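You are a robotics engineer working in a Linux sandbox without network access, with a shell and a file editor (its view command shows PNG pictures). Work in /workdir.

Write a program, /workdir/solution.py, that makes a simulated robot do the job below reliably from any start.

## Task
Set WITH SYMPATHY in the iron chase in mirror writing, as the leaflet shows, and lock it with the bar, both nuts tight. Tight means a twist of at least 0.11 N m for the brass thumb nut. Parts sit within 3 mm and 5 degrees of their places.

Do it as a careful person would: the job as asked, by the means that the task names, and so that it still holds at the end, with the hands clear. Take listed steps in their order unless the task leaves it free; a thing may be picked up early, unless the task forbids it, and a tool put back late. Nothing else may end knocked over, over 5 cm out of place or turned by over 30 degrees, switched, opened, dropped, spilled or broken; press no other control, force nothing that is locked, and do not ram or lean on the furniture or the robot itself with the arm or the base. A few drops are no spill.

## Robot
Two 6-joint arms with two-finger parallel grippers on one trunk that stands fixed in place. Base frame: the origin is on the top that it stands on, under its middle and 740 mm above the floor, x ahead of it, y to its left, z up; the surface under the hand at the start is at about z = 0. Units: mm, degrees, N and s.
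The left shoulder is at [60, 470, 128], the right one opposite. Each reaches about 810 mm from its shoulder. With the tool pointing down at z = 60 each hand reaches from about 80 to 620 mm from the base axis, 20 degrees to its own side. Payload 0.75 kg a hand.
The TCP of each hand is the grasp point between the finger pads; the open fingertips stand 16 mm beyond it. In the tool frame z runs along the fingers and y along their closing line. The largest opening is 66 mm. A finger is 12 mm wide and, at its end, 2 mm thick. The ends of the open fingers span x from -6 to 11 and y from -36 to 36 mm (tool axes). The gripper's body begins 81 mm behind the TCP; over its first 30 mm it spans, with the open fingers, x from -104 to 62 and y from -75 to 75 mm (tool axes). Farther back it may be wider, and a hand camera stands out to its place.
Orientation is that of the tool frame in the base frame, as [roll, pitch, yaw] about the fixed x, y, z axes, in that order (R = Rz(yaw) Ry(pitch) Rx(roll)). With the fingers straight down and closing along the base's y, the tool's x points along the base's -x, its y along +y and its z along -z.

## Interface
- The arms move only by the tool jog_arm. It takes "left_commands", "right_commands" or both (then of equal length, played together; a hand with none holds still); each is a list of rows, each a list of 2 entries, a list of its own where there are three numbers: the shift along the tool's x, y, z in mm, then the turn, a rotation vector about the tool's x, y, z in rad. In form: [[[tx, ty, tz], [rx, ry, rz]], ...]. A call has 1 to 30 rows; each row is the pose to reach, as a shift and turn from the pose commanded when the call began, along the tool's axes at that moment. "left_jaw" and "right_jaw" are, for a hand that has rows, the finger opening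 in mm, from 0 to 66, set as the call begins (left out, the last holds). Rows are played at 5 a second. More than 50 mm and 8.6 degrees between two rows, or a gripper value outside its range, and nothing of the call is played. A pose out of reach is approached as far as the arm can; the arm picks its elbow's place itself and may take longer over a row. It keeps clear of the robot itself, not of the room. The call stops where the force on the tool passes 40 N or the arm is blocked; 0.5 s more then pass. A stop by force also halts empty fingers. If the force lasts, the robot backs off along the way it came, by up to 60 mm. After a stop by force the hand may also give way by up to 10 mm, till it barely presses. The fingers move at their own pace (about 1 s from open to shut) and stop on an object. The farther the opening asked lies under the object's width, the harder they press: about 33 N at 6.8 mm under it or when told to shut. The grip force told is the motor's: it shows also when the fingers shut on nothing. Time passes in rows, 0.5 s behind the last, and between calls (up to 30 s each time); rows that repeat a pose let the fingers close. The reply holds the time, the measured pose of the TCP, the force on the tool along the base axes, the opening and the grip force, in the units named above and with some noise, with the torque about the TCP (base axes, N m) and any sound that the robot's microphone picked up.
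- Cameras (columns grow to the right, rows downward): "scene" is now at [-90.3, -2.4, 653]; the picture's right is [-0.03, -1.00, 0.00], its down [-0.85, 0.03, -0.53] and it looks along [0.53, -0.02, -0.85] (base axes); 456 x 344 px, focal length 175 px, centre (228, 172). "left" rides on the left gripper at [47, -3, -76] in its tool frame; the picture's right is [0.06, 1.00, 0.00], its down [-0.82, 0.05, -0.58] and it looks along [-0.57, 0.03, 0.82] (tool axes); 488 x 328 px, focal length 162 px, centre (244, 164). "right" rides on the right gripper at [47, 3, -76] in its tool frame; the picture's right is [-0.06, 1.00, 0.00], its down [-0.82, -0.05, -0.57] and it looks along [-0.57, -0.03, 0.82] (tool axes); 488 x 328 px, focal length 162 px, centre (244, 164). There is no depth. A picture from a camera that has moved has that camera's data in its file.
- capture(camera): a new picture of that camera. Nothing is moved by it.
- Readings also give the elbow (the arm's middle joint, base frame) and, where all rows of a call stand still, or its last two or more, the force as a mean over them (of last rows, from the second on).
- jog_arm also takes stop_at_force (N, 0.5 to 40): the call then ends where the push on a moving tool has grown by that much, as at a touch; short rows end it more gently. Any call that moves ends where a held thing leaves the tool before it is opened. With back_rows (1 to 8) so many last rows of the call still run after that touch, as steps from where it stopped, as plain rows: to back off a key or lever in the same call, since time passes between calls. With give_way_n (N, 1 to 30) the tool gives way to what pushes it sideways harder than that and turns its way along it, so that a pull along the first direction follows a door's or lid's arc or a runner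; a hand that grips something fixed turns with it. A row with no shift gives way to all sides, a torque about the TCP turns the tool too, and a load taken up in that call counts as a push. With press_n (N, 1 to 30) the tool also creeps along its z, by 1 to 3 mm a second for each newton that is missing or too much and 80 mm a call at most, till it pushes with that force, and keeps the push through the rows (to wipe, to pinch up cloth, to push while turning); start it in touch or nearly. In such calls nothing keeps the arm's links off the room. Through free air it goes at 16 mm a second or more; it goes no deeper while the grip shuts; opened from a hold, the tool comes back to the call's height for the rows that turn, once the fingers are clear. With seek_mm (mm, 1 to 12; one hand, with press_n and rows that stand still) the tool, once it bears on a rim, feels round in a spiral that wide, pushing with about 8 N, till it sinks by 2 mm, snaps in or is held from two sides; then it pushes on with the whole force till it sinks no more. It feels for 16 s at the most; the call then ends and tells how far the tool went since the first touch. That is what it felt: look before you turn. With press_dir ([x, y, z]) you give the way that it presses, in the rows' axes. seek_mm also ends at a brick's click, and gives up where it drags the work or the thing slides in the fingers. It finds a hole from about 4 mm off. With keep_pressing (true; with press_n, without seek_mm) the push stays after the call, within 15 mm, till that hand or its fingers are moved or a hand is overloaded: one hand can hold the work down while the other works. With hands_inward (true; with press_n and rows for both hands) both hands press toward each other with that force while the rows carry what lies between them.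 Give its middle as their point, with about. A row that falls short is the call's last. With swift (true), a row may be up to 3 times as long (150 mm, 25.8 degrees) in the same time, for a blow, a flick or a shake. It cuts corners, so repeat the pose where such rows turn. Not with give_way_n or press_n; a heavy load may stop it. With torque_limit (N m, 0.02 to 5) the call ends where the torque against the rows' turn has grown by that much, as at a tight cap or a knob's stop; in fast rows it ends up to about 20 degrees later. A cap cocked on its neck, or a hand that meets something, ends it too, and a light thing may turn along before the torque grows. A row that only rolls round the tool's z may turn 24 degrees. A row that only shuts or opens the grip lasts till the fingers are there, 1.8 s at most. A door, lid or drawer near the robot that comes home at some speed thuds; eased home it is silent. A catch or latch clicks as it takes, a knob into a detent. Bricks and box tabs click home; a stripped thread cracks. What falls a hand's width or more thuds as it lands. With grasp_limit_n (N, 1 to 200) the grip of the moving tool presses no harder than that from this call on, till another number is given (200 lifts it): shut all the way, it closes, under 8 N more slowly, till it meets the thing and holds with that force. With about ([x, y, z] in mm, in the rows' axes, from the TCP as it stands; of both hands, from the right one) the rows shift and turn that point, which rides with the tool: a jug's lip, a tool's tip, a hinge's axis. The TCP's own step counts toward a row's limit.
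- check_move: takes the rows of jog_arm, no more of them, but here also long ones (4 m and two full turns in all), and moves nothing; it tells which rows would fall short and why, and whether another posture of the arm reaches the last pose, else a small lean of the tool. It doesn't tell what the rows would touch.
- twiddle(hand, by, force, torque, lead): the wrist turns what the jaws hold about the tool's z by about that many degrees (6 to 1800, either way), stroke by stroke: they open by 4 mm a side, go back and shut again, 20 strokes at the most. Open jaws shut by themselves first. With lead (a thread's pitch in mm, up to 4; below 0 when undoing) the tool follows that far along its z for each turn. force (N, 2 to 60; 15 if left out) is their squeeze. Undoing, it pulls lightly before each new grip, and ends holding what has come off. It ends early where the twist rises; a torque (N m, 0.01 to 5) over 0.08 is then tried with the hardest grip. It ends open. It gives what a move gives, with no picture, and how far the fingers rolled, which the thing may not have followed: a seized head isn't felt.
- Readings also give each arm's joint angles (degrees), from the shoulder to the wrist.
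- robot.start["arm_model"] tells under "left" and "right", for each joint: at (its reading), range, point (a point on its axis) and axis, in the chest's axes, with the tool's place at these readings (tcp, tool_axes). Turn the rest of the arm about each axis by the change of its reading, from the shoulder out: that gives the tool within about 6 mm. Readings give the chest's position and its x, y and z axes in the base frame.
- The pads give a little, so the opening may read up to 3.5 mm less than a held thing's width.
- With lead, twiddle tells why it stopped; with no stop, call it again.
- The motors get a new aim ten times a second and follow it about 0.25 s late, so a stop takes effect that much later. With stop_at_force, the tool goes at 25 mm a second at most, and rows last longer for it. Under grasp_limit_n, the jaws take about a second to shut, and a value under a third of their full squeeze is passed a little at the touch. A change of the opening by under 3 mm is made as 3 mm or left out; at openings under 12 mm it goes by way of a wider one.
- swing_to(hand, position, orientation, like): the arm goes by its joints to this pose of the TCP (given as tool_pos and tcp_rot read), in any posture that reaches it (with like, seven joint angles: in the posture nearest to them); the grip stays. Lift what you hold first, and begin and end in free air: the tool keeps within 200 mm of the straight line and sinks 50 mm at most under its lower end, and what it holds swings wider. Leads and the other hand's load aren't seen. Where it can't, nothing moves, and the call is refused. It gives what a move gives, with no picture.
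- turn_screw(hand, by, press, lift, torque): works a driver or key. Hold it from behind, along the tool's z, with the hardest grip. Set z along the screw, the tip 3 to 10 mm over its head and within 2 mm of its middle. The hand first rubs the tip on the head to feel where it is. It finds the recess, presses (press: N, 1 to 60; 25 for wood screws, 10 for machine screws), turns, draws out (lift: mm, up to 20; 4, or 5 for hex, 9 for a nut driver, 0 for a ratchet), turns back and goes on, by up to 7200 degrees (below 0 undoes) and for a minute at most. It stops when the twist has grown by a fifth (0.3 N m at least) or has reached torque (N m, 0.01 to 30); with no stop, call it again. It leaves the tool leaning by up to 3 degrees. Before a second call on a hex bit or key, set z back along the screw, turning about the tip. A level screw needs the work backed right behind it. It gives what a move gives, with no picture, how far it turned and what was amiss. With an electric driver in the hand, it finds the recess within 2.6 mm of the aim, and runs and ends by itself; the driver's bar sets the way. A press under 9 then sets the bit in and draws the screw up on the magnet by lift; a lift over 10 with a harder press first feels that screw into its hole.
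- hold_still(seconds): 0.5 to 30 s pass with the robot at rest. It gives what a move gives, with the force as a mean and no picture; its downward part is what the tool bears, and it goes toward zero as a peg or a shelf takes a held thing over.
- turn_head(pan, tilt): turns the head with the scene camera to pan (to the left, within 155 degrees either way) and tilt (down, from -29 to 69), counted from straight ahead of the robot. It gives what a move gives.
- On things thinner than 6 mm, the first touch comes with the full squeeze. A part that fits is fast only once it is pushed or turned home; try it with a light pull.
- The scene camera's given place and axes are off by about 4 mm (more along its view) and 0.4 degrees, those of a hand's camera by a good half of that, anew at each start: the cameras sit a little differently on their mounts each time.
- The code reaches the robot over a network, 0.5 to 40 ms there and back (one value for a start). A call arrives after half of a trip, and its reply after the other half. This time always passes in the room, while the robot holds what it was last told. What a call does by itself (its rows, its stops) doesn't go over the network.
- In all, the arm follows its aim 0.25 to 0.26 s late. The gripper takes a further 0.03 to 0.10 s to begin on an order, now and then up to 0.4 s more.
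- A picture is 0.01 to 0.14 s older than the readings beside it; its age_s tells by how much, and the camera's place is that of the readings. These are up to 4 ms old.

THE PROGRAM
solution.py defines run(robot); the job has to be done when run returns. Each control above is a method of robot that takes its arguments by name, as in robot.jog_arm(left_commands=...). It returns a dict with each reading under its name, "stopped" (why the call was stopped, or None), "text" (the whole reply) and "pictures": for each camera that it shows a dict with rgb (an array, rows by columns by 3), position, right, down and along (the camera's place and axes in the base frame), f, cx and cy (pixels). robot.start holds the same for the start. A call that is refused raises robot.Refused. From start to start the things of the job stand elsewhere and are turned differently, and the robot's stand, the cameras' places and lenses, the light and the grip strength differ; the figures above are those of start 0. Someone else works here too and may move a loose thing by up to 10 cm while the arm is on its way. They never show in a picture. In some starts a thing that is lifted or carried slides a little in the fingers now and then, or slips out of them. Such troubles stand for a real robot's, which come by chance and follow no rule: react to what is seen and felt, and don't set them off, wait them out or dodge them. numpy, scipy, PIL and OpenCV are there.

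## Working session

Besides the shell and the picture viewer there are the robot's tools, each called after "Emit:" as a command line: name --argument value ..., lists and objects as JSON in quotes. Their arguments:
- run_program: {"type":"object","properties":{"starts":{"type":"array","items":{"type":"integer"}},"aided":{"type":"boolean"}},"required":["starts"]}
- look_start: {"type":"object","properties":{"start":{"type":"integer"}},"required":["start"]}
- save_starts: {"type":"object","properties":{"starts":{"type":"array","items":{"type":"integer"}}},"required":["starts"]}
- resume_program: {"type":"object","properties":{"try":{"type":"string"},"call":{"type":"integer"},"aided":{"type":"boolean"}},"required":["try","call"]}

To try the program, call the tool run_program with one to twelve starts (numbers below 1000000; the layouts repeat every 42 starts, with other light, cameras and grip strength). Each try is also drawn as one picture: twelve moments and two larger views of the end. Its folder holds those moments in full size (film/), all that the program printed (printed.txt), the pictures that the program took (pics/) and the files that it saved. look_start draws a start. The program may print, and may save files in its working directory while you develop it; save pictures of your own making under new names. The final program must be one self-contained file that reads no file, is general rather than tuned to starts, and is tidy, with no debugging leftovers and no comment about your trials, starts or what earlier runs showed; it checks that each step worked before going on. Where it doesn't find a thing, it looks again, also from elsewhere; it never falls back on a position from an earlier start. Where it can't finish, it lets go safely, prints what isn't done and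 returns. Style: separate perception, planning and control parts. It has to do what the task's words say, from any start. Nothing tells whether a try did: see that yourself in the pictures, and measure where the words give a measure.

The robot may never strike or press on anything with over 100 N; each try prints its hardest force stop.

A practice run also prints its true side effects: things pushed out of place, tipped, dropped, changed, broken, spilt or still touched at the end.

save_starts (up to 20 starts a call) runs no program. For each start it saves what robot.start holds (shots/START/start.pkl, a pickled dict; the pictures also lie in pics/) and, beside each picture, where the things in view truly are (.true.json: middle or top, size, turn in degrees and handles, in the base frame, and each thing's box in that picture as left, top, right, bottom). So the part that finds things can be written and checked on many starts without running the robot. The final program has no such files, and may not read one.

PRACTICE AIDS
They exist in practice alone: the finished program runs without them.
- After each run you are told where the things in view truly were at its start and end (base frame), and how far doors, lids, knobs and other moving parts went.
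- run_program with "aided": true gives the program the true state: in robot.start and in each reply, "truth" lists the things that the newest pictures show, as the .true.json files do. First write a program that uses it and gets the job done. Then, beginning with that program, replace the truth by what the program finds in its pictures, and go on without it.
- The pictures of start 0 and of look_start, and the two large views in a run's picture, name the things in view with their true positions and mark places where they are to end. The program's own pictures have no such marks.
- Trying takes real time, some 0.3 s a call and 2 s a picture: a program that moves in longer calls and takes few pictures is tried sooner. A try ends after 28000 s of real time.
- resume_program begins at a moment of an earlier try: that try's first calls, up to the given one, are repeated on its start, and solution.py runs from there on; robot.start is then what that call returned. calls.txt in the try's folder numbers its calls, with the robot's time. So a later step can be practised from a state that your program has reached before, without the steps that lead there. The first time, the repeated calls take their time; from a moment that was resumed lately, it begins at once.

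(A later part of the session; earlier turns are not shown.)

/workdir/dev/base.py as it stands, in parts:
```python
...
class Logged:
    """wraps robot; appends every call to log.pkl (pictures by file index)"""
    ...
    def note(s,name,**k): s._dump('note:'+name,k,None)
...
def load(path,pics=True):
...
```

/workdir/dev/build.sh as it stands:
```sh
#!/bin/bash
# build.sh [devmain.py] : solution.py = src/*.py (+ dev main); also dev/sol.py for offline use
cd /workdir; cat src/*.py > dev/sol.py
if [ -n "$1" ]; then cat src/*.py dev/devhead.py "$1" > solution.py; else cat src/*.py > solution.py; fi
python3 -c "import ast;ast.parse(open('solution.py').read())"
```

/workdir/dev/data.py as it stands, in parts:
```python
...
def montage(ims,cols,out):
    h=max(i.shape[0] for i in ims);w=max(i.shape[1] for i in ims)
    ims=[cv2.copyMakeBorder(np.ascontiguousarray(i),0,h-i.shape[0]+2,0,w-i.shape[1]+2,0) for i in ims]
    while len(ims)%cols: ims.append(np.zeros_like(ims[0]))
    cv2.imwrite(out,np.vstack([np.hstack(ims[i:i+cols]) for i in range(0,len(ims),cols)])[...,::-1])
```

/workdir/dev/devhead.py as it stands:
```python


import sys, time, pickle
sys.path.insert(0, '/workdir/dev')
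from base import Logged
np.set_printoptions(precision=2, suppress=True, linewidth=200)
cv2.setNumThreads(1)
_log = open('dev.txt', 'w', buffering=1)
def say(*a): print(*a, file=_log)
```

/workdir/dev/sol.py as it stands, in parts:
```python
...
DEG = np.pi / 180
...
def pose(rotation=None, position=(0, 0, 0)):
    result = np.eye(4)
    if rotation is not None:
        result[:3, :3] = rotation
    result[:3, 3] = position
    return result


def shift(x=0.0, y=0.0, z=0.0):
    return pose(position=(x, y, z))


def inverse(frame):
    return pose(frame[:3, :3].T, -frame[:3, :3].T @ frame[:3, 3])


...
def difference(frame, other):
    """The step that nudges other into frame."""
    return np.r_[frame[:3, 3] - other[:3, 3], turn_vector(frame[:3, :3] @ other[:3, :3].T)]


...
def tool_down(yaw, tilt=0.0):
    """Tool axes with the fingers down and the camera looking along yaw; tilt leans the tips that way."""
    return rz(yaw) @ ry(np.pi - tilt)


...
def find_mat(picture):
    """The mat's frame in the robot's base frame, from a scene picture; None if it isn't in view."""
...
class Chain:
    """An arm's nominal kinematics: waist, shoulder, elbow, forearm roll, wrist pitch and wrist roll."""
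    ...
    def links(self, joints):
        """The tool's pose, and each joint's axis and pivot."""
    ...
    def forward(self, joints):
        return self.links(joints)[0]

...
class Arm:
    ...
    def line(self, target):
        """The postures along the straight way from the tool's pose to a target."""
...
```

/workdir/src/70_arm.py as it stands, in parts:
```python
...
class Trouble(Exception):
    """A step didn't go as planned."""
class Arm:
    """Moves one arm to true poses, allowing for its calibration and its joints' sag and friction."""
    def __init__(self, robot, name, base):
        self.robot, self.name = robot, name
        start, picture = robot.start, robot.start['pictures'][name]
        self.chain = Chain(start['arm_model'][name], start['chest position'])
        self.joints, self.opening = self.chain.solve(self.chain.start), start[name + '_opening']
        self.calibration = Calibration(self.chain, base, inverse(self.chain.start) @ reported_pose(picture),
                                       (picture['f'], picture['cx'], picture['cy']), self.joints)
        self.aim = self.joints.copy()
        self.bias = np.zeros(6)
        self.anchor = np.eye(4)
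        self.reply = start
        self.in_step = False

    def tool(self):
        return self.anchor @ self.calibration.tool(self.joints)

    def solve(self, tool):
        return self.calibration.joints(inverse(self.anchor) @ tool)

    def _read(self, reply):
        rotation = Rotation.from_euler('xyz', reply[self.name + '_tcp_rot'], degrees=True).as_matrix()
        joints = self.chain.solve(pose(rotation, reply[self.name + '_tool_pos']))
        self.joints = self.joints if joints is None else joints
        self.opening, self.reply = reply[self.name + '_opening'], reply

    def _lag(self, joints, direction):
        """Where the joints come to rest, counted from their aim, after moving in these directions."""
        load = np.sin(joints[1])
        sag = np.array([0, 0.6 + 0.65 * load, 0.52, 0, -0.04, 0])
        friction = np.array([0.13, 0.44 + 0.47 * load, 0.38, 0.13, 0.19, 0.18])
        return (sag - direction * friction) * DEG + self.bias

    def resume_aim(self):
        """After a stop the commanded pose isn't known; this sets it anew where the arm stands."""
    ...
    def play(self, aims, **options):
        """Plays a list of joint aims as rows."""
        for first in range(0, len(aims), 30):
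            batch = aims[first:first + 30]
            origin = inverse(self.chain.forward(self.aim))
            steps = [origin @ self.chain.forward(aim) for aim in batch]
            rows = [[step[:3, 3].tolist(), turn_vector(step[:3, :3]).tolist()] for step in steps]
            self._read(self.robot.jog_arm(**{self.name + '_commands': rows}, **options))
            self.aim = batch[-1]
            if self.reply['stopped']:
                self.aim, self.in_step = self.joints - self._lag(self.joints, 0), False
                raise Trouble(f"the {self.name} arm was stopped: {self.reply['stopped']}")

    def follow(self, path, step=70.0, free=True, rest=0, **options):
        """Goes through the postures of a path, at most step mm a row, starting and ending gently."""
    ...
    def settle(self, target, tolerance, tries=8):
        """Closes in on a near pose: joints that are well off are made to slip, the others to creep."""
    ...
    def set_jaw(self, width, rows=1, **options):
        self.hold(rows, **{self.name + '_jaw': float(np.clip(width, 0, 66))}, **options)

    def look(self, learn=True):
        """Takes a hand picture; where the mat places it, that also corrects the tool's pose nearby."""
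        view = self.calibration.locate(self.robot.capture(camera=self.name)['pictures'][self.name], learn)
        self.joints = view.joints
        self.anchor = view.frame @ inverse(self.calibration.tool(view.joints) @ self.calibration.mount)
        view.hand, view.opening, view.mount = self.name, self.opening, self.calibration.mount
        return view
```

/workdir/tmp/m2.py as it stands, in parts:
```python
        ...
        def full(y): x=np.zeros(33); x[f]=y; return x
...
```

Emit:
run_program --starts '[0,37]' --aided true

```text
start 0: the program ran to its end; ended at 306 s after 398 calls; force stops 0; side effects: none; picture: runs/012_start0/film.png
truly, at the start (base frame, mm): iron chase middle [297.0, 35.0, 26.0], turned -90.0 degrees; butterfly block middle [219.0, -358.0, 23.0], turned -98.0 degrees; letter w block middle [169.0, 309.0, 12.0], turned 58.0 degrees; letter i block middle [366.0, -172.0, 23.0], turned -158.0 degrees; letter t block middle [304.0, 192.0, 23.0], turned 179.0 degrees; letter h block middle [236.0, -108.0, 23.0], turned -139.0 degrees; butterfly block middle [264.0, 457.0, 18.0], turned -118.0 degrees; letter s block middle [218.0, 183.0, 23.0], turned 167.0 degrees; letter y block middle [338.0, -239.0, 23.0], turned 2.0 degrees; letter m block middle [201.0, 124.0, 23.0], turned 168.0 degrees; letter p block middle [158.0, -366.0, 12.0], turned -95.0 degrees; letter a block middle [266.0, 375.0, 23.0], turned 10.0 degrees; letter t block middle [464.0, -191.0, 23.0], turned 59.0 degrees; letter h block middle [431.0, 168.0, 23.0], turned -179.0 degrees; letter y block middle [158.0, -75.0, 12.0], turned -166.0 degrees; spacing strip middle [422.0, 315.0, 18.0], turned -123.0 degrees
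truly, at the end (base frame, mm): iron chase middle [297.0, 35.0, 26.0], turned -90.0 degrees; butterfly block middle [219.0, -358.0, 23.0], turned -98.0 degrees; letter w block middle [169.0, 309.0, 12.0], turned 58.0 degrees; letter i block middle [366.0, -172.0, 23.0], turned -158.0 degrees; letter t block middle [304.0, 192.0, 23.0], turned 179.0 degrees; letter h block middle [236.0, -108.0, 23.0], turned -139.0 degrees; butterfly block middle [264.0, 457.0, 18.0], turned -118.0 degrees; letter s block middle [218.0, 183.0, 23.0], turned 167.0 degrees; letter y block middle [338.0, -239.0, 23.0], turned 2.0 degrees; letter m block middle [201.0, 124.0, 23.0], turned 168.0 degrees; letter p block middle [158.0, -366.0, 12.0], turned -95.0 degrees; letter a block middle [266.0, 375.0, 23.0], turned 10.0 degrees; letter t block middle [464.0, -191.0, 23.0], turned 59.0 degrees; letter h block middle [431.0, 168.0, 23.0], turned -179.0 degrees; letter y block middle [158.0, -75.0, 12.0], turned -166.0 degrees; spacing strip middle [422.0, 315.0, 18.0], turned -123.0 degrees

start 37: the program ran to its end; ended at 296 s after 398 calls; force stops 0; side effects: none; picture: runs/012_start37/film.png
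truly, at the start (base frame, mm): iron chase middle [284.0, -76.0, 26.0], turned -78.0 degrees; butterfly block middle [157.0, -291.0, 12.0], turned -114.0 degrees; letter w block middle [170.0, 229.0, 12.0], turned 143.0 degrees; letter i block middle [430.0, -213.0, 23.0], turned 140.0 degrees; letter t block middle [419.0, 105.0, 23.0], turned 156.0 degrees; letter h block middle [217.0, -248.0, 23.0], turned 49.0 degrees; butterfly block middle [251.0, 322.0, 23.0], turned 6.0 degrees; letter s block middle [300.0, 129.0, 23.0], turned -113.0 degrees; letter y block middle [414.0, -288.0, 23.0], turned 23.0 degrees; letter m block middle [272.0, 201.0, 23.0], turned 82.0 degrees; letter p block middle [166.0, -65.0, 12.0], turned 46.0 degrees; letter a block middle [176.0, 317.0, 12.0], turned -152.0 degrees; letter t block middle [460.0, -349.0, 23.0], turned -50.0 degrees; letter h block middle [369.0, 77.0, 23.0], turned 141.0 degrees; letter y block middle [178.0, -358.0, 12.0], turned -155.0 degrees; spacing strip middle [458.0, 195.0, 18.0], turned -3.0 degrees
truly, at the end (base frame, mm): iron chase middle [284.0, -76.0, 26.0], turned -78.0 degrees; butterfly block middle [157.0, -291.0, 12.0], turned -114.0 degrees; letter w block middle [170.0, 229.0, 12.0], turned 143.0 degrees; letter i block middle [430.0, -213.0, 23.0], turned 140.0 degrees; letter t block middle [419.0, 105.0, 23.0], turned 156.0 degrees; letter h block middle [217.0, -248.0, 23.0], turned 49.0 degrees; butterfly block middle [251.0, 322.0, 23.0], turned 6.0 degrees; letter s block middle [300.0, 129.0, 23.0], turned -113.0 degrees; letter y block middle [414.0, -288.0, 23.0], turned 23.0 degrees; letter m block middle [272.0, 201.0, 23.0], turned 82.0 degrees; letter p block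 middle [166.0, -65.0, 12.0], turned 46.0 degrees; letter a block middle [176.0, 317.0, 12.0], turned -152.0 degrees; letter t block middle [460.0, -349.0, 23.0], turned -50.0 degrees; letter h block middle [369.0, 77.0, 23.0], turned 141.0 degrees; letter y block middle [178.0, -358.0, 12.0], turned -155.0 degrees; spacing strip middle [458.0, 195.0, 18.0], turned -3.0 degrees
```

```bash
cd /workdir && cat dev/plot.py | head -30; cat > tmp/t1.py <<'E'
import sys; sys.path.insert(0,'dev')
from data import *
ims=[]
for d in ('runs/012_start0','runs/012_start37'):
  L=load(d,False)
  for h in ('left','right'):
    N=[k for n,k,r in L if n=='note:fine' and k['hand']==h]
    if not N: continue
    print(d,h,N[0]['q0']/DEG,N[0]['F']/DEG,N[0]['sag']/DEG)
    for j in range(6):
        im=np.full((220,300,3),255,np.uint8)
        for t in (-1,0,1): cv2.line(im,(150+t*75,0),(150+t*75,220),(200,200,200))
        for t in (-.4,-.2,0,.2,.4): cv2.line(im,(0,int(110-t*200)),(300,int(110-t*200)),(200,200,200))
        for i,k in enumerate(N):
            cv2.circle(im,(int(150+75*k['u'][j]),int(110-200*((k['q2']-k['q0'])[j]/DEG))),2,(255,0,0) if i%2 else (0,0,255),-1)
        ims.append(im)
montage(ims,6,'tmp/m.png')
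E
python3 tmp/t1.py | tail -4
```

```text
import cv2,numpy as np
def panel(series,w=560,h=170,title='',line=False):
    im=np.full((h,w,3),255,'u1'); xs=np.concatenate([np.asarray(s[0],float) for s in series]); ys=np.concatenate([np.asarray(s[1],float) for s in series])
    x0,x1,y0,y1=xs.min(),xs.max()+1e-9,ys.min(),ys.max()+1e-9
    if y0<0<y1: y=int(h-8-(0-y0)/(y1-y0)*(h-24)); cv2.line(im,(0,y),(w,y),(200,200,200))
    for s,c in zip(series,[(255,0,0),(0,0,255),(0,150,0),(0,0,0),(200,0,200),(0,180,180)]):
        P=np.c_[50+(np.asarray(s[0])-x0)/(x1-x0)*(w-60),h-8-(np.asarray(s[1])-y0)/(y1-y0)*(h-24)].astype(int)
        for p in P: cv2.circle(im,tuple(int(v) for v in p),2,c,-1)
        if line: cv2.polylines(im,[P.astype('i4')],False,c)
    cv2.putText(im,f'{y1:.2f}',(0,22),0,.4,(0,0,0)); cv2.putText(im,f'{y0:.2f}',(0,h-4),0,.4,(0,0,0)); cv2.putText(im,f'{title}  x:{x0:.1f}..{x1:.1f}',(60,11),0,.4,(0,0,0)); cv2.rectangle(im,(0,0),(w-1,h-1),(150,150,150))
    return im
def save(ps,cols,path='tmp/a.png'):
    while len(ps)%cols: ps.append(ps[0]*0+255)
    cv2.imwrite(path,np.vstack([np.hstack(ps[i:i+cols]) for i in range(0,len(ps),cols)]))
runs/012_start0 left [-59.89  31.9   77.03   0.14  71.11  29.76] [0.13 0.69 0.38 0.13 0.19 0.18] [ 0.    0.95  0.52  0.   -0.04  0.  ]
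runs/012_start0 right [ 64.24  47.47  51.25   0.23  81.5  -26.39] [0.13 0.78 0.38 0.13 0.19 0.18] [ 0.    1.08  0.52  0.   -0.04  0.  ]
runs/012_start37 left [-65.4   51.64  43.7   -0.31  84.47  24.83] [0.13 0.81 0.38 0.13 0.19 0.18] [ 0.    1.11  0.52  0.   -0.04  0.  ]
runs/012_start37 right [ 58.92  29.83  80.46  -0.11  69.88 -31.14] [0.13 0.67 0.38 0.13 0.19 0.18] [ 0.    0.92  0.52  0.   -0.04  0.  ]
```

View /workdir/tmp/m.png

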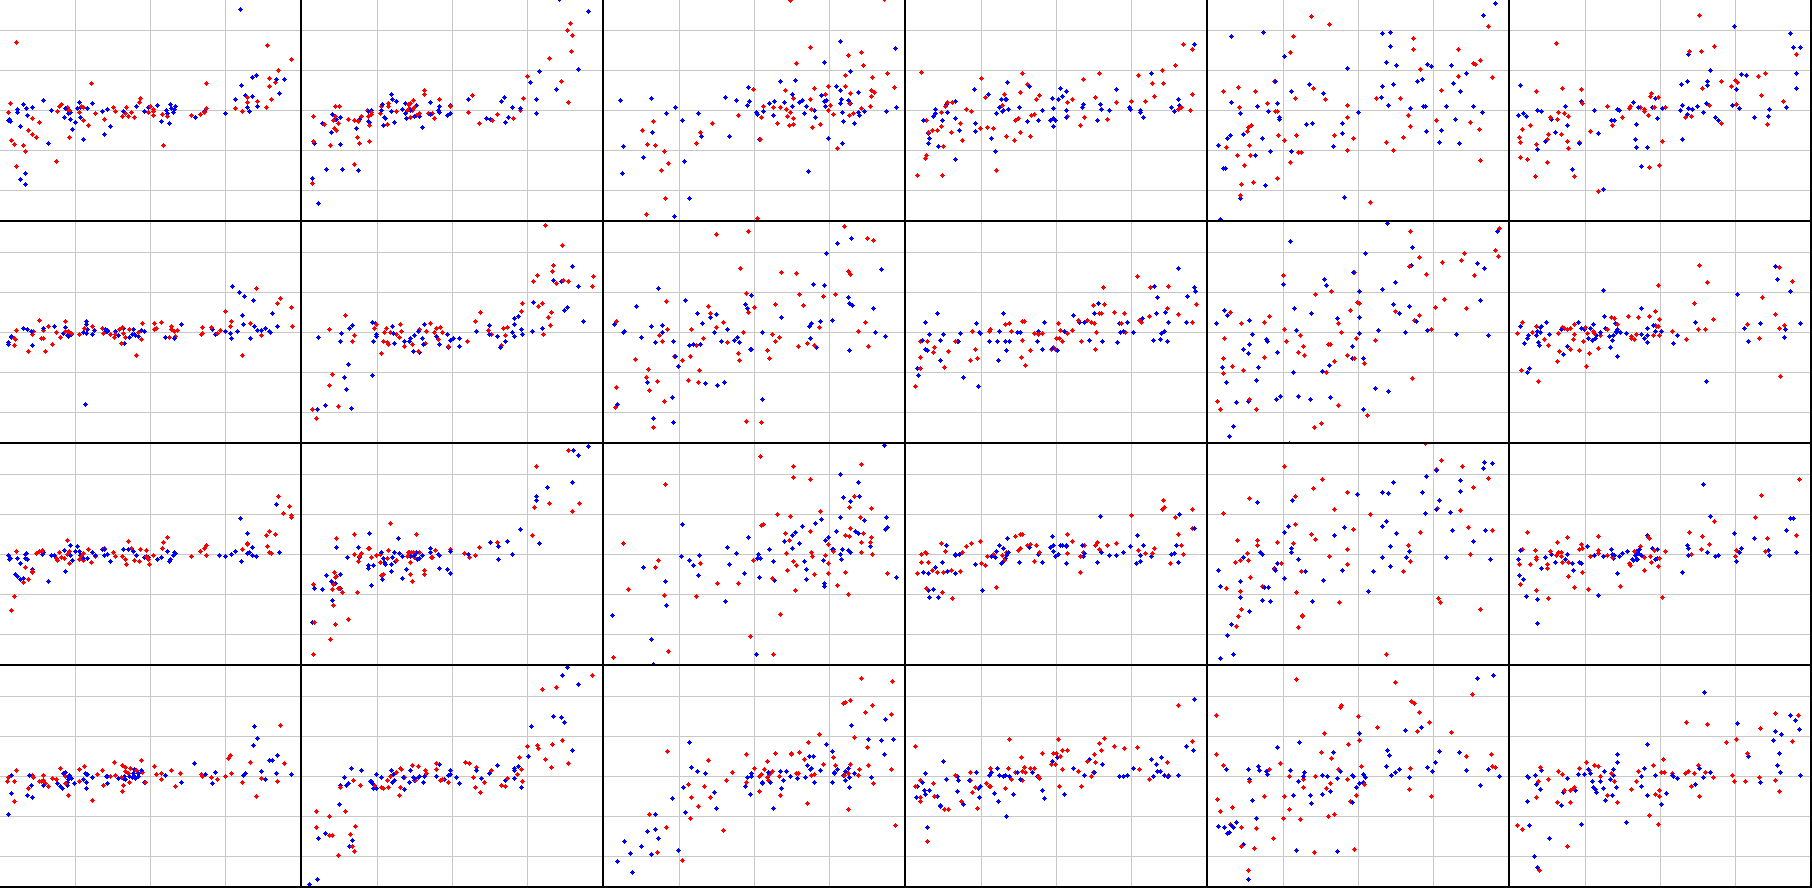

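```bash
cd /workdir && cat > tmp/t1.py <<'E'
import sys; sys.path.insert(0,'dev')
from data import *
L=load('runs/012_start0',False)
N=[k for n,k,r in L if n=='note:fine' and k['hand']=='right']
for i,k in enumerate(N[40:64]): print((k['u']*k['F'])/DEG,(k['q1']-k['q0'])/DEG,(k['q2']-k['q1'])/DEG if i%2 else '')
# regression on all joints' aim steps
X=[];Y=[];prev=np.zeros(6)
for i,k in enumerate(N):
    a=k['u']*k['F']/DEG; X.append(np.r_[a,a-prev,1]); Y.append((k['q1']-k['q0'])/DEG); prev=0*a if i%2 else a-Y[-1]
X=np.array(X);Y=np.array(Y); W=np.linalg.lstsq(X,Y,rcond=None)[0]; print(W.T); print((Y-X@W).std(0),Y.std(0))
E
python3 tmp/t1.py
```

```text
[ 0.16 -0.31 -0.29  0.08 -0.09 -0.27] [ 0.18 -0.03  0.09 -0.05 -0.2  -0.01] 
[ 0.22 -0.23  0.21  0.24  0.02  0.29] [ 0.15  0.02  0.32  0.1  -0.07  0.03] [-0.01  0.02 -0.02  0.04 -0.09 -0.01]
[-0.03  0.56  0.37 -0.16 -0.12  0.09] [ 0.01 -0.05  0.39 -0.23 -0.34  0.05] 
[ 0.04 -0.34 -0.53 -0.19  0.19 -0.01] [ 0.02 -0.   -0.23 -0.14  0.06  0.04] [-0.01  0.01 -0.06  0.04 -0.04 -0.01]
[ 0.11  1.14 -0.65 -0.1  -0.33 -0.23] [-0.01  0.25  0.    0.   -0.25 -0.11] 
[-0.08  0.42  0.35  0.1   0.09 -0.03] [0.01 0.06 0.03 0.05 0.27 0.1 ] [-0.02 -0.07  0.14  0.04 -0.16 -0.02]
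[ 0.21  0.73  0.6   0.04  0.05 -0.08] [ 0.    0.01  0.12  0.05  0.01 -0.01] 
[-0.23 -1.28 -0.28  0.15  0.36 -0.24] [ 0.   -0.   -0.19  0.05  0.33 -0.  ] [ 0.    0.01 -0.06 -0.    0.05 -0.1 ]
[ 0.13  0.7  -0.54  0.11 -0.23  0.  ] [ 0.    0.08 -0.25 -0.   -0.05  0.  ] 
[-0.2  -0.71  0.53  0.12 -0.04 -0.01] [0. 0. 0. 0. 0. 0.] [ 0.  -0.   0.  -0.  -0.   0.1]
[ 0.03 -0.05 -0.38 -0.06 -0.23 -0.1 ] [-0.03 -0.01 -0.17 -0.   -0.04 -0.12] 
[ 0.14 -0.79 -0.07 -0.21 -0.26 -0.05] [ 0.03  0.02 -0.11 -0.05 -0.27  0.04] [ 0.02  0.02 -0.03 -0.05 -0.12  0.03]
[-0.06 -0.34  0.45 -0.03  0.08  0.31] [ 0.   -0.1   0.62  0.   -0.3   0.2 ] 
[ 0.19 -0.67 -0.7  -0.08  0.21 -0.07] [ 0.01 -0.02 -0.39 -0.05  0.27  0.02] [-0.02 -0.04  0.01  0.09  0.07 -0.04]
[-0.05 -1.32  0.65  0.19  0.32 -0.1 ] [ 0.02 -0.37  0.31  0.1   0.32  0.  ] 
[ 0.01  1.16  0.23 -0.24 -0.36 -0.21] [ 0.01  0.41  0.21 -0.13 -0.35  0.03] [ 0.    0.03 -0.02 -0.   -0.    0.  ]
[ 0.18 -0.83 -0.02 -0.09  0.   -0.11] [ 0.03  0.05 -0.09 -0.09 -0.01  0.04] 
[ 0.01 -1.41 -0.15  0.02  0.22 -0.23] [-0.01 -0.37 -0.05  0.04  0.1  -0.01] [ 0.02 -0.07  0.1  -0.04  0.06  0.03]
[ 0.04  1.26 -0.32 -0.14 -0.28 -0.16] [-0.03  0.33 -0.07  0.04 -0.35 -0.04] 
[ 0.04 -0.35 -0.44 -0.15  0.14 -0.  ] [-0.02 -0.03  0.05 -0.09 -0.06 -0.01] [ 0.03 -0.07  0.1  -0.05 -0.17  0.04]
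[ 0.14  1.32 -0.5  -0.02  0.18 -0.32] [ 0.23  0.23 -0.05 -0.09  0.01 -0.06] 
[-0.19  1.09  0.48 -0.21  0.16 -0.12] [ 0.03  0.19  0.35  0.01 -0.1   0.02] [ 0.03  0.05 -0.05 -0.09  0.18  0.05]
[-0.04 -0.5  -0.58  0.03  0.13 -0.22] [-0.06 -0.05 -0.69  0.08  0.33 -0.07] 
[-0.15 -0.53 -0.08  0.07  0.29 -0.11] [ 0.05 -0.01 -0.06 -0.09  0.25  0.06] [ 0.    0.02 -0.05  0.    0.03  0.  ]
[[ 0.2  -0.   -0.01  0.02  0.01 -0.05 -0.01  0.01  0.01  0.06  0.02  0.04  0.01]
 [ 0.38  0.2   0.14  0.01 -0.07 -0.1  -0.18 -0.01 -0.08 -0.17  0.03  0.02  0.01]
 [-0.81 -0.    0.46  0.01  0.3  -0.02  0.49  0.06 -0.06  0.11 -0.27  0.22  0.04]
 [ 0.02 -0.02 -0.02  0.43  0.   -0.13  0.01  0.01  0.04 -0.05 -0.04  0.04 -0.01]
 [ 0.23 -0.01  0.04 -0.11  0.53 -0.13 -0.13 -0.06 -0.08  0.14  0.06 -0.07  0.02]
 [-0.11 -0.02 -0.04 -0.07  0.03  0.25  0.06  0.02  0.03  0.1  -0.01  0.01  0.03]]
[0.05 0.14 0.18 0.07 0.19 0.08] [0.06 0.21 0.25 0.1  0.24 0.09]
```

```bash
cd /workdir && cat > tmp/t1.py <<'E'
import sys; sys.path.insert(0,'dev')
from data import *
for d in ('runs/012_start0','runs/012_start37'):
  L=load(d,False); st=L[0][2]
  for h in ('left','right'):
    ch=Chain(st['arm_model'][h],st['chest position']); R=[]; A=[];Tq=[]
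    for n,k,r in L:
        if n=='jog_arm': R.append(r)
        if n=='note:fine' and k['hand']==h:
            r=R[-2] if len(A)%2 else R[-1]
            T,ax,pv=ch.links(k['q1']); J=np.c_[np.cross(ax,T[:3,3]-pv)/1000,ax]
            Tq.append(J@np.r_[r[h+'_wrist_force'],r[h+'_torque']]); A.append(k['q0']-k['sag']+k['u']*k['F']-k['q1'])
    A=np.array(A);Tq=np.array(Tq)
    P=[np.polyfit(A[:,j],Tq[:,j],1) for j in range(6)]
    print(h,np.array([p[0] for p in P]),'zero at',np.array([p[1]/p[0]/DEG for p in P]),'res deg',np.array([(Tq[:,j]-np.polyval(P[j],A[:,j])).std()/abs(P[j][0])/DEG for j in range(6)]))
E
python3 tmp/t1.py
```

```text
left [-12.29 -24.55 -76.6   -0.74  -9.17  -0.38] zero at [ 0.06  0.86  0.58 -0.08  1.73 -0.29] res deg [0.92 0.87 0.48 6.5  3.03 3.12]
right [ -1.65 -18.75 -60.44  -5.52 -51.1    0.3 ] zero at [-0.39  0.57  0.63 -0.01  0.15 -0.39] res deg [9.31 1.6  0.93 1.09 0.82 3.72]
left [-29.05  -9.6  -90.01  -6.88 -27.11  -0.73] zero at [-0.04  0.69  0.58 -0.06  0.87  0.24] res deg [0.53 3.73 0.63 0.87 1.74 1.54]
right [ -9.03 -19.95 -98.18   2.23 -14.84  -0.96] zero at [ 0.07  0.75  0.52 -0.01  0.78  0.05] res deg [1.3  1.06 0.35 2.33 1.83 1.28]
```

```bash
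cd /workdir && python3 - <<'E'
import re
s=open('src/70_arm.py').read()
s=s.replace("""            if self.reply['stopped']:
                self.aim, self.in_step = self.joints - self._lag(self.joints, 0), False
                raise Trouble(f"the {self.name} arm was stopped: {self.reply['stopped']}")""","""            if self.reply['stopped'] or 'out of reach' in self.reply['text']:
                self.aim, self.in_step = self.joints - self._lag(self.joints, 0), False
                raise Trouble(f"the {self.name} arm was stopped: {self.reply['stopped'] or 'out of reach'}")""")
open('src/70_arm.py','w').write(s)
E
cat > dev/xlib.py <<'E'
def setup(robot):
    mat=find_mat(robot.start['pictures']['scene'])
    arms=[Arm(robot,n,inverse(mat)) for n in ('left','right')]
    for a in arms: a.resume_aim(); park(a)
    robot.turn_head(pan=150,tilt=-20); robot.capture(camera='scene')
    a=arms[0]
    for x,y,yaw in ((-20,330,-50),(60,260,20),(-80,200,-20),(60,130,-60),(0,0,0),(-60,60,-90),(40,100,60)):
        a.follow([a.solve(pose(tool_down(yaw*DEG),(x,y,130)))],rest=1); snap(a,'survey')
    return arms
def park(a):
    a.follow([a.chain.solve(pose(tool_down(0),a.chain.shoulder+[250,0,90]))])
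def snap(a,kind,learn=True):
    v=a.look(learn); a.robot.note('view',hand=a.name,frame=v.frame,lens=v.lens,located=v.located,kind=kind,mount=v.mount,opening=v.opening); return v
def rep(a,label,T=None):
    r=a.reply; t=a.tool()
    say(label,'t',r['clock'],'tool',t[:3,3],'' if T is None else difference(t,T)*[1,1,1,57.3,57.3,57.3],'F',r[a.name+'_wrist_force'],r[a.name+'_torque'],'o',r[a.name+'_opening'],r[a.name+'_grasp_force'],'q-aim',(a.joints-a.aim)/DEG,[l for l in r['text'].split('\n') if not l.startswith(('left_','right_','clock','chest','head','left joints','right joints'))])
def truth(a,*names):
    r=a.robot.hold_still(seconds=0.5); a._read(r)
    for t in r.get('truth',[]):
        if any(n in t['name'] for n in names): say('   ',t['name'],np.array(t['centre'])-[340,135,0],t['yaw'],t['tilt'],{k:v for k,v in t.items() if k not in ('name','centre','size','yaw','tilt')})
def down(x,y,tip,yaw,xoff=2): return pose(tool_down(yaw*DEG),(x,y,tip))@shift(-xoff,0,-16)
E
cat > dev/x_bar0.py <<'E'
def run(robot):
    robot=Logged(robot); a,b=setup(robot)
    # press test on the mat
    T=down(-20,150,30,-60); a.follow([a.solve(T)],**{'left_jaw':0}); snap(a,'p'); rep(a,'above')
    for z in (16,13,11,9,6,2,-4,-10,-20,0,11,20):
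        T=down(-20,150,z,-60); q=a.solve(T); a.play([q-a._lag(q,0)]*3); rep(a,f'press {z}',T)
    a.follow(a.line(down(-20,150,70,-60)),left_jaw=36)
    # bar
    G=down(71.8,0.2,16,-90); a.follow([a.solve(shift(z=50)@G)]); snap(a,'pre'); a.follow(a.line(shift(z=14)@G),15); a.settle(shift(z=14)@G,0.8,4); rep(a,'pre')
    a.follow(a.line(G),6); rep(a,'at',G); a.set_jaw(0,6); rep(a,'shut',G); snap(a,'held',False); held=inverse(a.tool())@pose(None,(71.8,0.2,26))
    U=shift(z=70)@G; a.follow(a.line(U),15,free=False,rest=2); rep(a,'up',U); snap(a,'held',False); truth(a,'bar')
    a.bias+=a.joints-a.solve(U)
    for z in (70,45):
        P=pose(None,(-89.9,0.2,z+15))@inverse(held); a.follow(a.line(P),15,rest=1); snap(a,'over',False); rep(a,'over',P)
    a.settle(P,0.5,8); rep(a,'settled',P); snap(a,'over',False); truth(a,'bar')
    for z in (42,39,36,32,27):
        P=pose(None,(-89.9,0.2,z+15))@inverse(held); q=a.solve(P); a.play([q-a._lag(q,np.sign(np.round((q-a.joints)/DEG/.2)))]*2); rep(a,f'z{z}',P)
    snap(a,'over',False); truth(a,'bar','chase')
    a.set_jaw(36,4); rep(a,'open'); a.bias[:]=0; a.follow(a.line(shift(z=60)@a.tool()),15); snap(a,'after'); truth(a,'bar','chase')
E
cat dev/xlib.py dev/x_bar0.py > tmp/x.py; dev/build.sh tmp/x.py
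```

```text
(no output)
```

Emit:
run_program --starts '[11]' --aided true

```text
start 11: the program crashed; ended at 32 s after 29 calls; force stops 1, the hardest at 43 N; side effects: forme board is still touched; picture: runs/013_start11/film.png
truly, at the start (base frame, mm): iron chase middle [297.0, 135.0, 26.0], turned -90.0 degrees; butterfly block middle [178.0, -136.0, 12.0], turned 94.0 degrees; letter w block middle [245.0, 424.0, 23.0], turned -91.0 degrees; letter i block middle [359.0, -78.0, 23.0], turned 70.0 degrees; letter t block middle [245.0, 336.0, 23.0], turned 13.0 degrees; letter h block middle [172.0, 109.0, 12.0], turned 38.0 degrees; butterfly block middle [190.0, 553.0, 12.0], turned -3.0 degrees; letter s block middle [205.0, 307.0, 23.0], turned -16.0 degrees; letter y block middle [470.0, -186.0, 23.0], turned 16.0 degrees; letter m block middle [376.0, 269.0, 23.0], turned -52.0 degrees; letter p block middle [211.0, -251.0, 23.0], turned 123.0 degrees; letter a block middle [246.0, 560.0, 12.0], turned -171.0 degrees; letter t block middle [419.0, -155.0, 23.0], turned -9.0 degrees; letter h block middle [315.0, 350.0, 23.0], turned 14.0 degrees; letter y block middle [269.0, -179.0, 23.0], turned 6.0 degrees; spacing strip middle [415.0, 463.0, 18.0], turned -109.0 degrees
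truly, at the end (base frame, mm): iron chase middle [297.0, 135.0, 26.0], turned -90.0 degrees; butterfly block middle [178.0, -136.0, 12.0], turned 94.0 degrees; letter i block middle [359.0, -78.0, 23.0], turned 70.0 degrees; letter h block middle [172.0, 109.0, 12.0], turned 38.0 degrees; letter p block middle [211.0, -251.0, 23.0], turned 123.0 degrees; letter t block middle [419.0, -155.0, 23.0], turned -9.0 degrees; letter h block middle [315.0, 350.0, 23.0], turned 14.0 degrees; letter y block middle [269.0, -179.0, 23.0], turned 6.0 degrees; spacing strip middle [415.0, 463.0, 18.0], turned -109.0 degrees; spacing strip middle [377.0, -255.0, 18.0], turned -93.0 degrees; lock bar middle [412.0, 135.0, 19.0], turned -90.0 degrees; brass thumb nut middle [471.0, 15.0, 22.0], turned 80.0 degrees; green project board middle [340.0, 135.0, 10.0], turned -90.0 degrees; type setting leaflet middle [609.0, 139.0, 133.0], turned -91.0 degrees
Traceback (most recent call last):
  File "solution.py", line 567, in run
    T=down(-20,150,z,-60); q=a.solve(T); a.play([q-a._lag(q,0)]*3); rep(a,f'press {z}',T)
                                         ~~~~~~^^^^^^^^^^^^^^^^^^^
  File "solution.py", line 468, in play
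    raise Trouble(f"the {self.name} arm was stopped: {self.reply['stopped'] or 'out of reach'}")
<run_path>.Trouble: the left arm was stopped: stopped in row 3 (left hand): the force on the tool passed its limit at 43 N (the readings are from after the stop); the commanded pose is now the measured one
```

```bash
cd /workdir && cat runs/013_start11/dev.txt | sed 's/\[\]$//' | cut -c1-260
```

```text
above t 24.3 tool [-17.84 147.02  47.25]  F [3.1, -2.5, -1.1] [0.03, 0.14, 0.02] o 0.0 23.1 q-aim [-0.23  1.5  -0.4   0.04  0.53 -0.51] 
press 16 t 25.5 tool [-16.53 146.09  37.35] [ 2.47 -2.17  5.35 -0.72 -0.84  0.03] F [0.7, -0.1, 2.2] [0.08, 0.12, 0.04] o 0.0 22.6 q-aim [ 0.09  0.11  0.08 -0.27  0.03  0.1 ] 
press 13 t 26.6 tool [-16.24 145.78  34.65] [ 2.76 -2.48  5.65 -0.81 -0.88  0.02] F [1.2, -0.2, 1.6] [0.09, 0.09, 0.04] o 0.0 23.5 q-aim [ 0.1   0.08  0.05 -0.33 -0.    0.15] 
press 11 t 27.8 tool [-16.75 146.08  32.04] [ 2.25 -2.19  5.04 -0.69 -0.69  0.01] F [0.5, 0.1, 1.6] [0.04, 0.09, 0.03] o 0.0 22.9 q-aim [ 0.1   0.18  0.05 -0.35  0.12  0.18] 
press 9 t 28.9 tool [-16.76 145.88  30.44] [ 2.24 -2.39  5.44 -0.69 -0.69  0.01] F [0.2, -0.7, 2.8] [-0.01, 0.07, 0.02] o 0.0 22.8 q-aim [ 0.07  0.14  0.01 -0.36  0.2   0.15] 
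press 6 t 30.0 tool [-16.27 145.76  27.84] [ 2.73 -2.51  5.84 -0.73 -0.82 -0.1 ] F [1.1, -0.8, 1.8] [0.02, 0.1, -0.03] o 0.0 23.1 q-aim [ 0.08  0.09 -0.01 -0.3   0.15  0.23] 
press 2 t 31.1 tool [-16.17 145.76  27.34] [ 2.83 -2.51  9.34 -0.82 -0.88 -0.1 ] F [-4.3, 2.6, 18.3] [0.24, 0.27, 0.03] o 0.0 21.9 q-aim [ 0.12 -0.41 -0.17 -0.36  0.73  0.3 ] 
```

```bash
cd /workdir && python3 - <<'E'
s=open('src/70_arm.py').read()
s=s.replace("""                self.aim, self.in_step = self.joints - self._lag(self.joints, 0), False
""","""                self.aim, self.in_step = self.joints, False
""")
open('src/70_arm.py','w').write(s)
E
cat > dev/x_push.py <<'E'
def run(robot):
    robot=Logged(robot); a,b=setup(robot)
    def ramp(T0,d,n,label,back=True):
        a.follow(a.line(T0),6,rest=1); rep(a,label+' start',T0); F0=a.chain.forward(a.aim); B=a.calibration.base[:3,:3].T
        seq=list(range(1,n+1)); i=0; t0=a.tool()[:3,3]; top=n
        def go(k):
            a.play([a.chain.solve(shift(*(B@np.array(d,float))*k)@F0)]*2); r=a.reply
            say(label,k,a.tool()[:3,3]-t0,r['left_wrist_force'],r['left_torque'],(a.joints-a.aim)/DEG)
            return np.linalg.norm(r['left_wrist_force'])
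        for k in seq:
            if go(k)>26: top=k; break
        for k in range(top-2,top-17,-2): go(k)
    a.follow([a.solve(down(-30,0,70,-90))],left_jaw=0); snap(a,'p')
    a.follow(a.line(down(-30,0,30,-90)),10)
    ramp(down(-30,0,21,-90),(0,0,-1),14,'z')
    a.follow(a.line(down(-30,-55,24,-90)),10)
    ramp(down(-30,-72,24,-90),(0,-1.5,0),16,'-y'); truth(a,'chase')
    a.follow(a.line(down(-15,0,24,-90)),10)
    ramp(down(0,0,24,-90),(1.5,0,0),16,'+x'); 
    a.follow(a.line(down(-20,0,70,-90)),15); snap(a,'p'); truth(a,'chase')
E
cat dev/xlib.py dev/x_push.py > tmp/x.py; dev/build.sh tmp/x.py
```

```text
(no output)
```

Emit:
run_program --starts '[11]' --aided true

```text
start 11: the program ran to its end; ended at 102 s after 101 calls; force stops 0; side effects: none; picture: runs/014_start11/film.png
truly, at the start (base frame, mm): iron chase middle [297.0, 135.0, 26.0], turned -90.0 degrees; butterfly block middle [178.0, -136.0, 12.0], turned 94.0 degrees; letter w block middle [245.0, 424.0, 23.0], turned -91.0 degrees; letter i block middle [359.0, -78.0, 23.0], turned 70.0 degrees; letter t block middle [245.0, 336.0, 23.0], turned 13.0 degrees; letter h block middle [172.0, 109.0, 12.0], turned 38.0 degrees; butterfly block middle [190.0, 553.0, 12.0], turned -3.0 degrees; letter s block middle [205.0, 307.0, 23.0], turned -16.0 degrees; letter y block middle [470.0, -186.0, 23.0], turned 16.0 degrees; letter m block middle [376.0, 269.0, 23.0], turned -52.0 degrees; letter p block middle [211.0, -251.0, 23.0], turned 123.0 degrees; letter a block middle [246.0, 560.0, 12.0], turned -171.0 degrees; letter t block middle [419.0, -155.0, 23.0], turned -9.0 degrees; letter h block middle [315.0, 350.0, 23.0], turned 14.0 degrees; letter y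 block middle [269.0, -179.0, 23.0], turned 6.0 degrees; spacing strip middle [415.0, 463.0, 18.0], turned -109.0 degrees
truly, at the end (base frame, mm): iron chase middle [300.0, 129.0, 26.0], turned -89.0 degrees; letter i block middle [359.0, -78.0, 23.0], turned 70.0 degrees; letter h block middle [172.0, 109.0, 12.0], turned 38.0 degrees; letter t block middle [419.0, -155.0, 23.0], turned -9.0 degrees; letter y block middle [269.0, -179.0, 23.0], turned 6.0 degrees; spacing strip middle [377.0, -255.0, 18.0], turned -93.0 degrees; lock bar middle [412.0, 135.0, 19.0], turned -90.0 degrees; brass thumb nut middle [471.0, 15.0, 22.0], turned 80.0 degrees; green project board middle [340.0, 135.0, 10.0], turned -90.0 degrees; type setting leaflet middle [609.0, 139.0, 133.0], turned -91.0 degrees
```

```bash
cd /workdir && cat runs/014_start11/dev.txt | sed 's/\[\]$//' | cut -c1-200
```

```text
z start t 27.5 tool [-30.24  -1.47  36.47] [-0.24  0.53 -0.53  0.06  0.02  0.03] F [-0.1, 1.3, 0.5] [-0.07, -0.04, -0.03] o 0.0 23.4 q-aim [ 0.16  0.17  0.28  0.05  0.02 -0.02] 
z 1 [-1.2  -0.6  -1.51] [-0.4, 1.3, 0.9] [-0.04, 0.01, -0.03] [-0.04  0.3   0.18  0.09  0.21 -0.24]
z 2 [-1.2  -0.5  -1.91] [-0.2, 0.9, 0.9] [0.0, 0.03, -0.02] [-0.03  0.23  0.16  0.1   0.3  -0.24]
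z 3 [-1.2  -0.6  -2.71] [0.8, 0.9, 2.0] [0.08, 0.01, -0.02] [-0.04  0.23  0.12  0.1   0.34 -0.25]
z 4 [-1.   -0.6  -3.31] [-1.4, 1.9, 6.5] [0.05, 0.04, 0.0] [-0.02  0.21  0.06  0.1   0.42 -0.23]
z 5 [-1.   -0.6  -3.31] [-1.4, 1.5, 9.6] [0.11, 0.07, 0.04] [-0.02  0.12 -0.01  0.1   0.58 -0.23]
z 6 [-1.   -0.6  -3.31] [-2.5, 3.1, 11.0] [0.14, 0.13, -0.02] [-0.02  0.02 -0.07  0.1   0.74 -0.23]
z 7 [-1.   -0.6  -3.31] [-3.9, 3.9, 13.0] [0.15, 0.12, -0.03] [-0.02 -0.08 -0.14  0.1   0.9  -0.24]
z 8 [-1.   -0.6  -3.31] [-1.9, 4.8, 15.2] [0.19, 0.15, 0.02] [-0.02 -0.17 -0.2   0.11  1.07 -0.24]
z 9 [-1.   -0.7  -3.31] [-3.8, 5.3, 18.9] [0.24, 0.15, -0.03] [-0.02 -0.26 -0.29  0.11  1.24 -0.25]
z 10 [-1.01 -0.7  -3.4 ] [-6.1, 6.9, 20.6] [0.29, 0.14, 0.05] [-0.04 -0.42 -0.22  0.14  1.19 -0.28]
z 11 [-0.91 -0.7  -3.4 ] [-4.8, 6.1, 20.7] [0.36, 0.15, -0.02] [-0.02 -0.51 -0.3   0.14  1.36 -0.27]
z 12 [-0.91 -0.8  -3.41] [-4.7, 8.2, 23.7] [0.42, 0.19, -0.01] [-0.   -0.64 -0.31  0.07  1.42 -0.22]
z 13 [-0.91 -0.81 -3.4 ] [-6.7, 7.7, 25.3] [0.46, 0.19, 0.02] [-0.04 -0.77 -0.32  0.17  1.5  -0.31]
z 11 [-0.91 -0.81 -3.3 ] [-4.7, 6.6, 18.4] [0.34, 0.12, 0.01] [-0.04 -0.59 -0.2   0.16  1.2  -0.3 ]
z 9 [-0.81 -0.81 -3.3 ] [-3.3, 5.6, 15.3] [0.26, 0.07, 0.0] [-0.03 -0.38 -0.09  0.16  0.88 -0.28]
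z 7 [-0.81 -0.81 -3.3 ] [-3.2, 4.2, 12.8] [0.17, 0.05, 0.01] [-0.03 -0.19  0.04  0.16  0.56 -0.28]
z 5 [-0.81 -0.81 -3.3 ] [-2.4, 2.9, 7.1] [-0.01, -0.04, 0.03] [-0.03  0.    0.17  0.15  0.23 -0.27]
z 3 [-0.81 -0.81 -3.2 ] [-1.5, 0.6, 2.6] [-0.07, -0.05, 0.0] [-0.04  0.18  0.3   0.15 -0.08 -0.26]
z 1 [-1.4  0.1 -3.1] [-1.5, 2.2, -0.3] [-0.06, -0.06, -0.02] [-0.03  0.39  0.39  0.16 -0.01 -0.27]
z -1 [-1.69  0.41 -3.  ] [-0.5, 1.7, -0.7] [-0.07, -0.07, 0.0] [-0.03  0.58  0.5   0.13 -0.17 -0.24]
z -3 [-2.58  1.52 -2.81] [-1.3, 3.1, -0.5] [-0.08, -0.07, 0.02] [-0.01  0.75  0.62  0.05 -0.05 -0.18]
-y start t 50.4 tool [-29.44 -73.65  38.86] [ 0.56  0.35 -1.14  0.02  0.04  0.04] F [-1.9, 5.0, 0.0] [-0.06, -0.06, -0.02] o 0.0 22.6 q-aim [ 0.22  0.38  0.93  0.1  -0.29  0.09] 
-y 1 [-0.69 -1.8   0.79] [-2.2, 4.3, -0.2] [-0.07, -0.1, -0.01] [0.15 0.38 0.75 0.06 0.02 0.22]
-y 2 [-0.39 -2.7   0.28] [-2.2, 4.0, -0.2] [-0.08, -0.09, -0.03] [ 0.22  0.35  0.91  0.06 -0.1   0.29]
-y 3 [-0.99 -4.5   0.27] [-2.3, 4.5, -0.1] [-0.02, -0.06, -0.06] [ 0.16  0.28  1.02  0.   -0.23  0.36]
-y 4 [-0.59 -5.91  0.96] [-3.0, 4.3, 0.3] [-0.07, -0.08, -0.05] [0.18 0.3  0.84 0.06 0.02 0.36]
-y 5 [ 0.21 -7.2   0.75] [-1.9, 4.3, -1.0] [-0.03, -0.08, 0.02] [ 0.3   0.31  0.87  0.   -0.11  0.5 ]
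-y 6 [ 0.22 -7.3   0.75] [-3.1, 7.6, 0.4] [-0.1, -0.03, 0.0] [0.38 0.22 1.02 0.02 0.06 0.47]
-y 7 [ 0.33 -7.39  0.85] [-3.9, 9.1, 2.7] [-0.09, -0.05, 0.07] [0.45 0.2  1.04 0.09 0.37 0.5 ]
-y 8 [ 0.33 -7.48  0.84] [-6.6, 12.6, 2.8] [-0.02, -0.06, 0.0] [0.56 0.15 1.12 0.01 0.61 0.64]
-y 9 [ 0.34 -7.58  0.83] [-8.5, 15.0, 5.8] [0.0, -0.02, 0.01] [0.63 0.22 1.01 0.04 1.1  0.59]
-y 10 [ 0.45 -7.68  0.83] [-9.3, 16.6, 7.1] [0.0, -0.03, -0.01] [0.69 0.11 1.21 0.14 1.19 0.41]
-y 11 [ 0.45 -7.97  0.93] [-10.1, 20.0, 7.5] [0.01, -0.06, -0.03] [0.75 0.05 1.29 0.15 1.38 0.47]
-y 12 [ 0.95 -9.07  0.92] [-10.0, 18.1, 8.2] [0.0, 0.0, 0.03] [0.83 0.03 1.33 0.14 1.37 0.34]
-y 13 [  1.95 -10.57   1.11] [-9.7, 19.7, 7.2] [0.04, 0.0, 0.02] [0.92 0.1  1.15 0.14 1.47 0.44]
-y 14 [  2.36 -11.17   1.21] [-9.7, 19.7, 8.0] [0.01, -0.01, 0.04] [1.   0.04 1.24 0.19 1.53 0.39]
-y 15 [  3.16 -11.96   1.4 ] [-9.1, 19.7, 7.6] [0.03, 0.01, 0.02] [ 1.12 -0.02  1.3   0.19  1.53  0.42]
-y 16 [  3.56 -12.97   1.4 ] [-9.5, 19.8, 9.5] [0.04, 0.03, 0.06] [ 1.17 -0.16  1.55  0.22  1.28  0.36]
-y 14 [  3.56 -13.07   1.4 ] [-5.5, 14.1, 10.9] [0.18, 0.1, 0.05] [0.99 0.37 0.62 0.22 1.68 0.17]
-y 12 [  3.65 -13.07   1.31] [-2.7, 7.1, 11.3] [0.15, 0.12, 0.02] [ 0.81  0.64  0.15  0.26  1.51 -0.01]
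-y 10 [  3.64 -13.08   1.32] [-0.8, 4.1, 10.8] [0.14, 0.08, 0.02] [ 0.64  0.84 -0.2   0.24  1.21 -0.07]
-y 8 [  3.62 -12.99   1.23] [2.5, -1.0, 7.9] [0.11, 0.0, 0.01] [ 0.46  0.94 -0.34  0.25  0.68  0.05]
-y 6 [  1.62 -11.38  -2.57] [3.1, -4.2, 1.5] [0.11, 0.05, 0.01] [ 0.25  1.32 -0.22  0.07  0.28  0.11]
-y 4 [  1.41 -10.59  -2.57] [4.4, -6.0, 2.6] [0.1, -0.06, 0.0] [ 0.1   1.51 -0.55  0.06  0.19  0.17]
-y 2 [-0.99 -6.57 -5.66] [3.2, -6.5, 1.8] [0.1, 0.04, -0.02] [-0.08  1.74 -0.29  0.06  0.29  0.19]
-y 0 [-2.09 -3.88 -5.74] [3.0, -6.4, -0.7] [0.09, 0.01, -0.02] [-0.22  1.69 -0.17  0.06  0.22  0.05]
    iron chase [-40.  -6.  26.] -89.0 0 {'foot_top_z': [11.0, 41.0]}
+x start t 77.3 tool [ 0.02 -2.05 40.47] [ 0.02 -0.05  0.47  0.02 -0.27 -0.34] F [-2.5, 2.7, 0.2] [-0.12, -0.03, 0.03] o 0.0 22.7 q-aim [-0.2   0.17  0.93  0.11 -0.31 -0.04] 
+x 1 [2.4  0.02 0.19] [-3.3, 3.7, -0.2] [-0.08, -0.04, 0.05] [-0.07  0.28  0.71  0.03 -0.13 -0.18]
+x 2 [3.29 0.12 0.09] [-2.2, 3.7, -0.3] [-0.06, 0.01, 0.01] [-0.12  0.21  0.85  0.03 -0.2  -0.23]
+x 3 [ 4.79 -0.47  0.49] [-3.6, 3.0, -0.4] [-0.1, -0.04, 0.01] [-0.17  0.25  0.69  0.03 -0.09 -0.28]
+x 4 [6.79 0.54 0.09] [-3.3, 3.1, -0.3] [-0.12, -0.03, 0.04] [-0.04  0.21  0.85  0.03 -0.19 -0.15]
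+x 5 [ 7.29  0.84 -0.1 ] [-2.6, 3.1, 0.4] [-0.06, 0.0, 0.01] [-0.14  0.12  1.03  0.11 -0.22 -0.28]
+x 6 [8.98 0.54 0.5 ] [-2.8, 4.3, -0.3] [-0.1, -0.07, 0.04] [-0.15  0.04  1.03  0.12 -0.28 -0.3 ]
+x 7 [9.49 0.35 0.19] [-5.0, 4.2, 0.9] [-0.07, -0.07, 0.02] [-0.26  0.06  1.06  0.11 -0.19 -0.4 ]
+x 8 [9.49 0.26 0.18] [-6.0, 5.5, 2.3] [-0.03, -0.04, 0.05] [-0.36  0.11  0.98  0.    0.18 -0.46]
+x 9 [ 9.59 -0.03 -0.03] [-6.6, 6.8, 3.4] [-0.05, -0.07, 0.05] [-0.48  0.12  1.   -0.09  0.36 -0.54]
+x 10 [ 9.6  -0.12 -0.13] [-8.8, 7.9, 3.8] [-0.01, -0.07, 0.08] [-0.63  0.06  1.13 -0.1   0.43 -0.58]
+x 11 [ 9.6  -0.11 -0.14] [-9.1, 7.8, 3.8] [0.01, -0.03, 0.08] [-0.7  -0.04  1.29 -0.27  0.5  -0.58]
+x 12 [ 9.7  -0.2  -0.15] [-11.1, 9.2, 6.4] [0.05, -0.04, 0.09] [-0.83 -0.02  1.26 -0.29  0.79 -0.71]
+x 13 [ 9.81 -0.3  -0.16] [-12.2, 11.2, 7.7] [0.05, -0.05, 0.11] [-0.96 -0.08  1.37 -0.3   0.88 -0.84]
+x 14 [ 9.91 -0.29 -0.16] [-14.4, 11.6, 8.6] [0.06, -0.03, 0.13] [-1.09 -0.16  1.51 -0.31  0.96 -1.06]
+x 15 [10.01 -0.38 -0.17] [-13.9, 13.4, 8.4] [0.13, 0.02, 0.12] [-1.19 -0.19  1.56 -0.41  1.14 -1.12]
+x 16 [10.12 -0.48 -0.08] [-16.9, 13.5, 10.4] [0.13, 0.02, 0.18] [-1.31 -0.18  1.53 -0.43  1.44 -1.25]
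+x 14 [10.22 -0.48 -0.08] [-12.7, 10.4, 10.1] [0.33, 0.18, 0.1] [-1.02  0.18  0.92 -0.43  1.69 -0.96]
+x 12 [10.32 -0.57 -0.08] [-10.8, 9.1, 15.2] [0.37, 0.17, 0.13] [-0.74  0.55  0.3  -0.43  1.94 -0.69]
+x 10 [10.31 -0.59  0.03] [-8.4, 6.2, 12.7] [0.32, 0.16, 0.1] [-0.48  0.64  0.13 -0.4   1.61 -0.42]
+x 8 [10.3  -0.6   0.04] [-4.6, 3.2, 10.9] [0.28, 0.11, 0.06] [-0.21  0.73 -0.02 -0.37  1.25 -0.16]
+x 6 [10.19 -0.62  0.06] [-2.2, 2.3, 8.9] [0.2, 0.12, 0.08] [ 0.03  0.85 -0.22 -0.27  0.98 -0.06]
+x 4 [ 9.58 -1.53 -1.73] [2.4, -1.3, 3.2] [0.14, 0.08, 0.03] [ 0.13  1.1  -0.25 -0.15  0.28  0.1 ]
+x 2 [ 6.49  0.57 -5.03] [3.7, -3.2, -0.7] [0.08, 0.11, 0.05] [ 0.29  1.4  -0.04 -0.13  0.26  0.25]
+x 0 [ 3.    0.47 -6.84] [4.3, -3.6, -0.7] [0.05, 0.08, 0.04] [ 0.25  1.69 -0.12 -0.17  0.34  0.33]
    iron chase [-40.  -6.  26.] -89.0 0 {'foot_top_z': [11.0, 41.0]}
```

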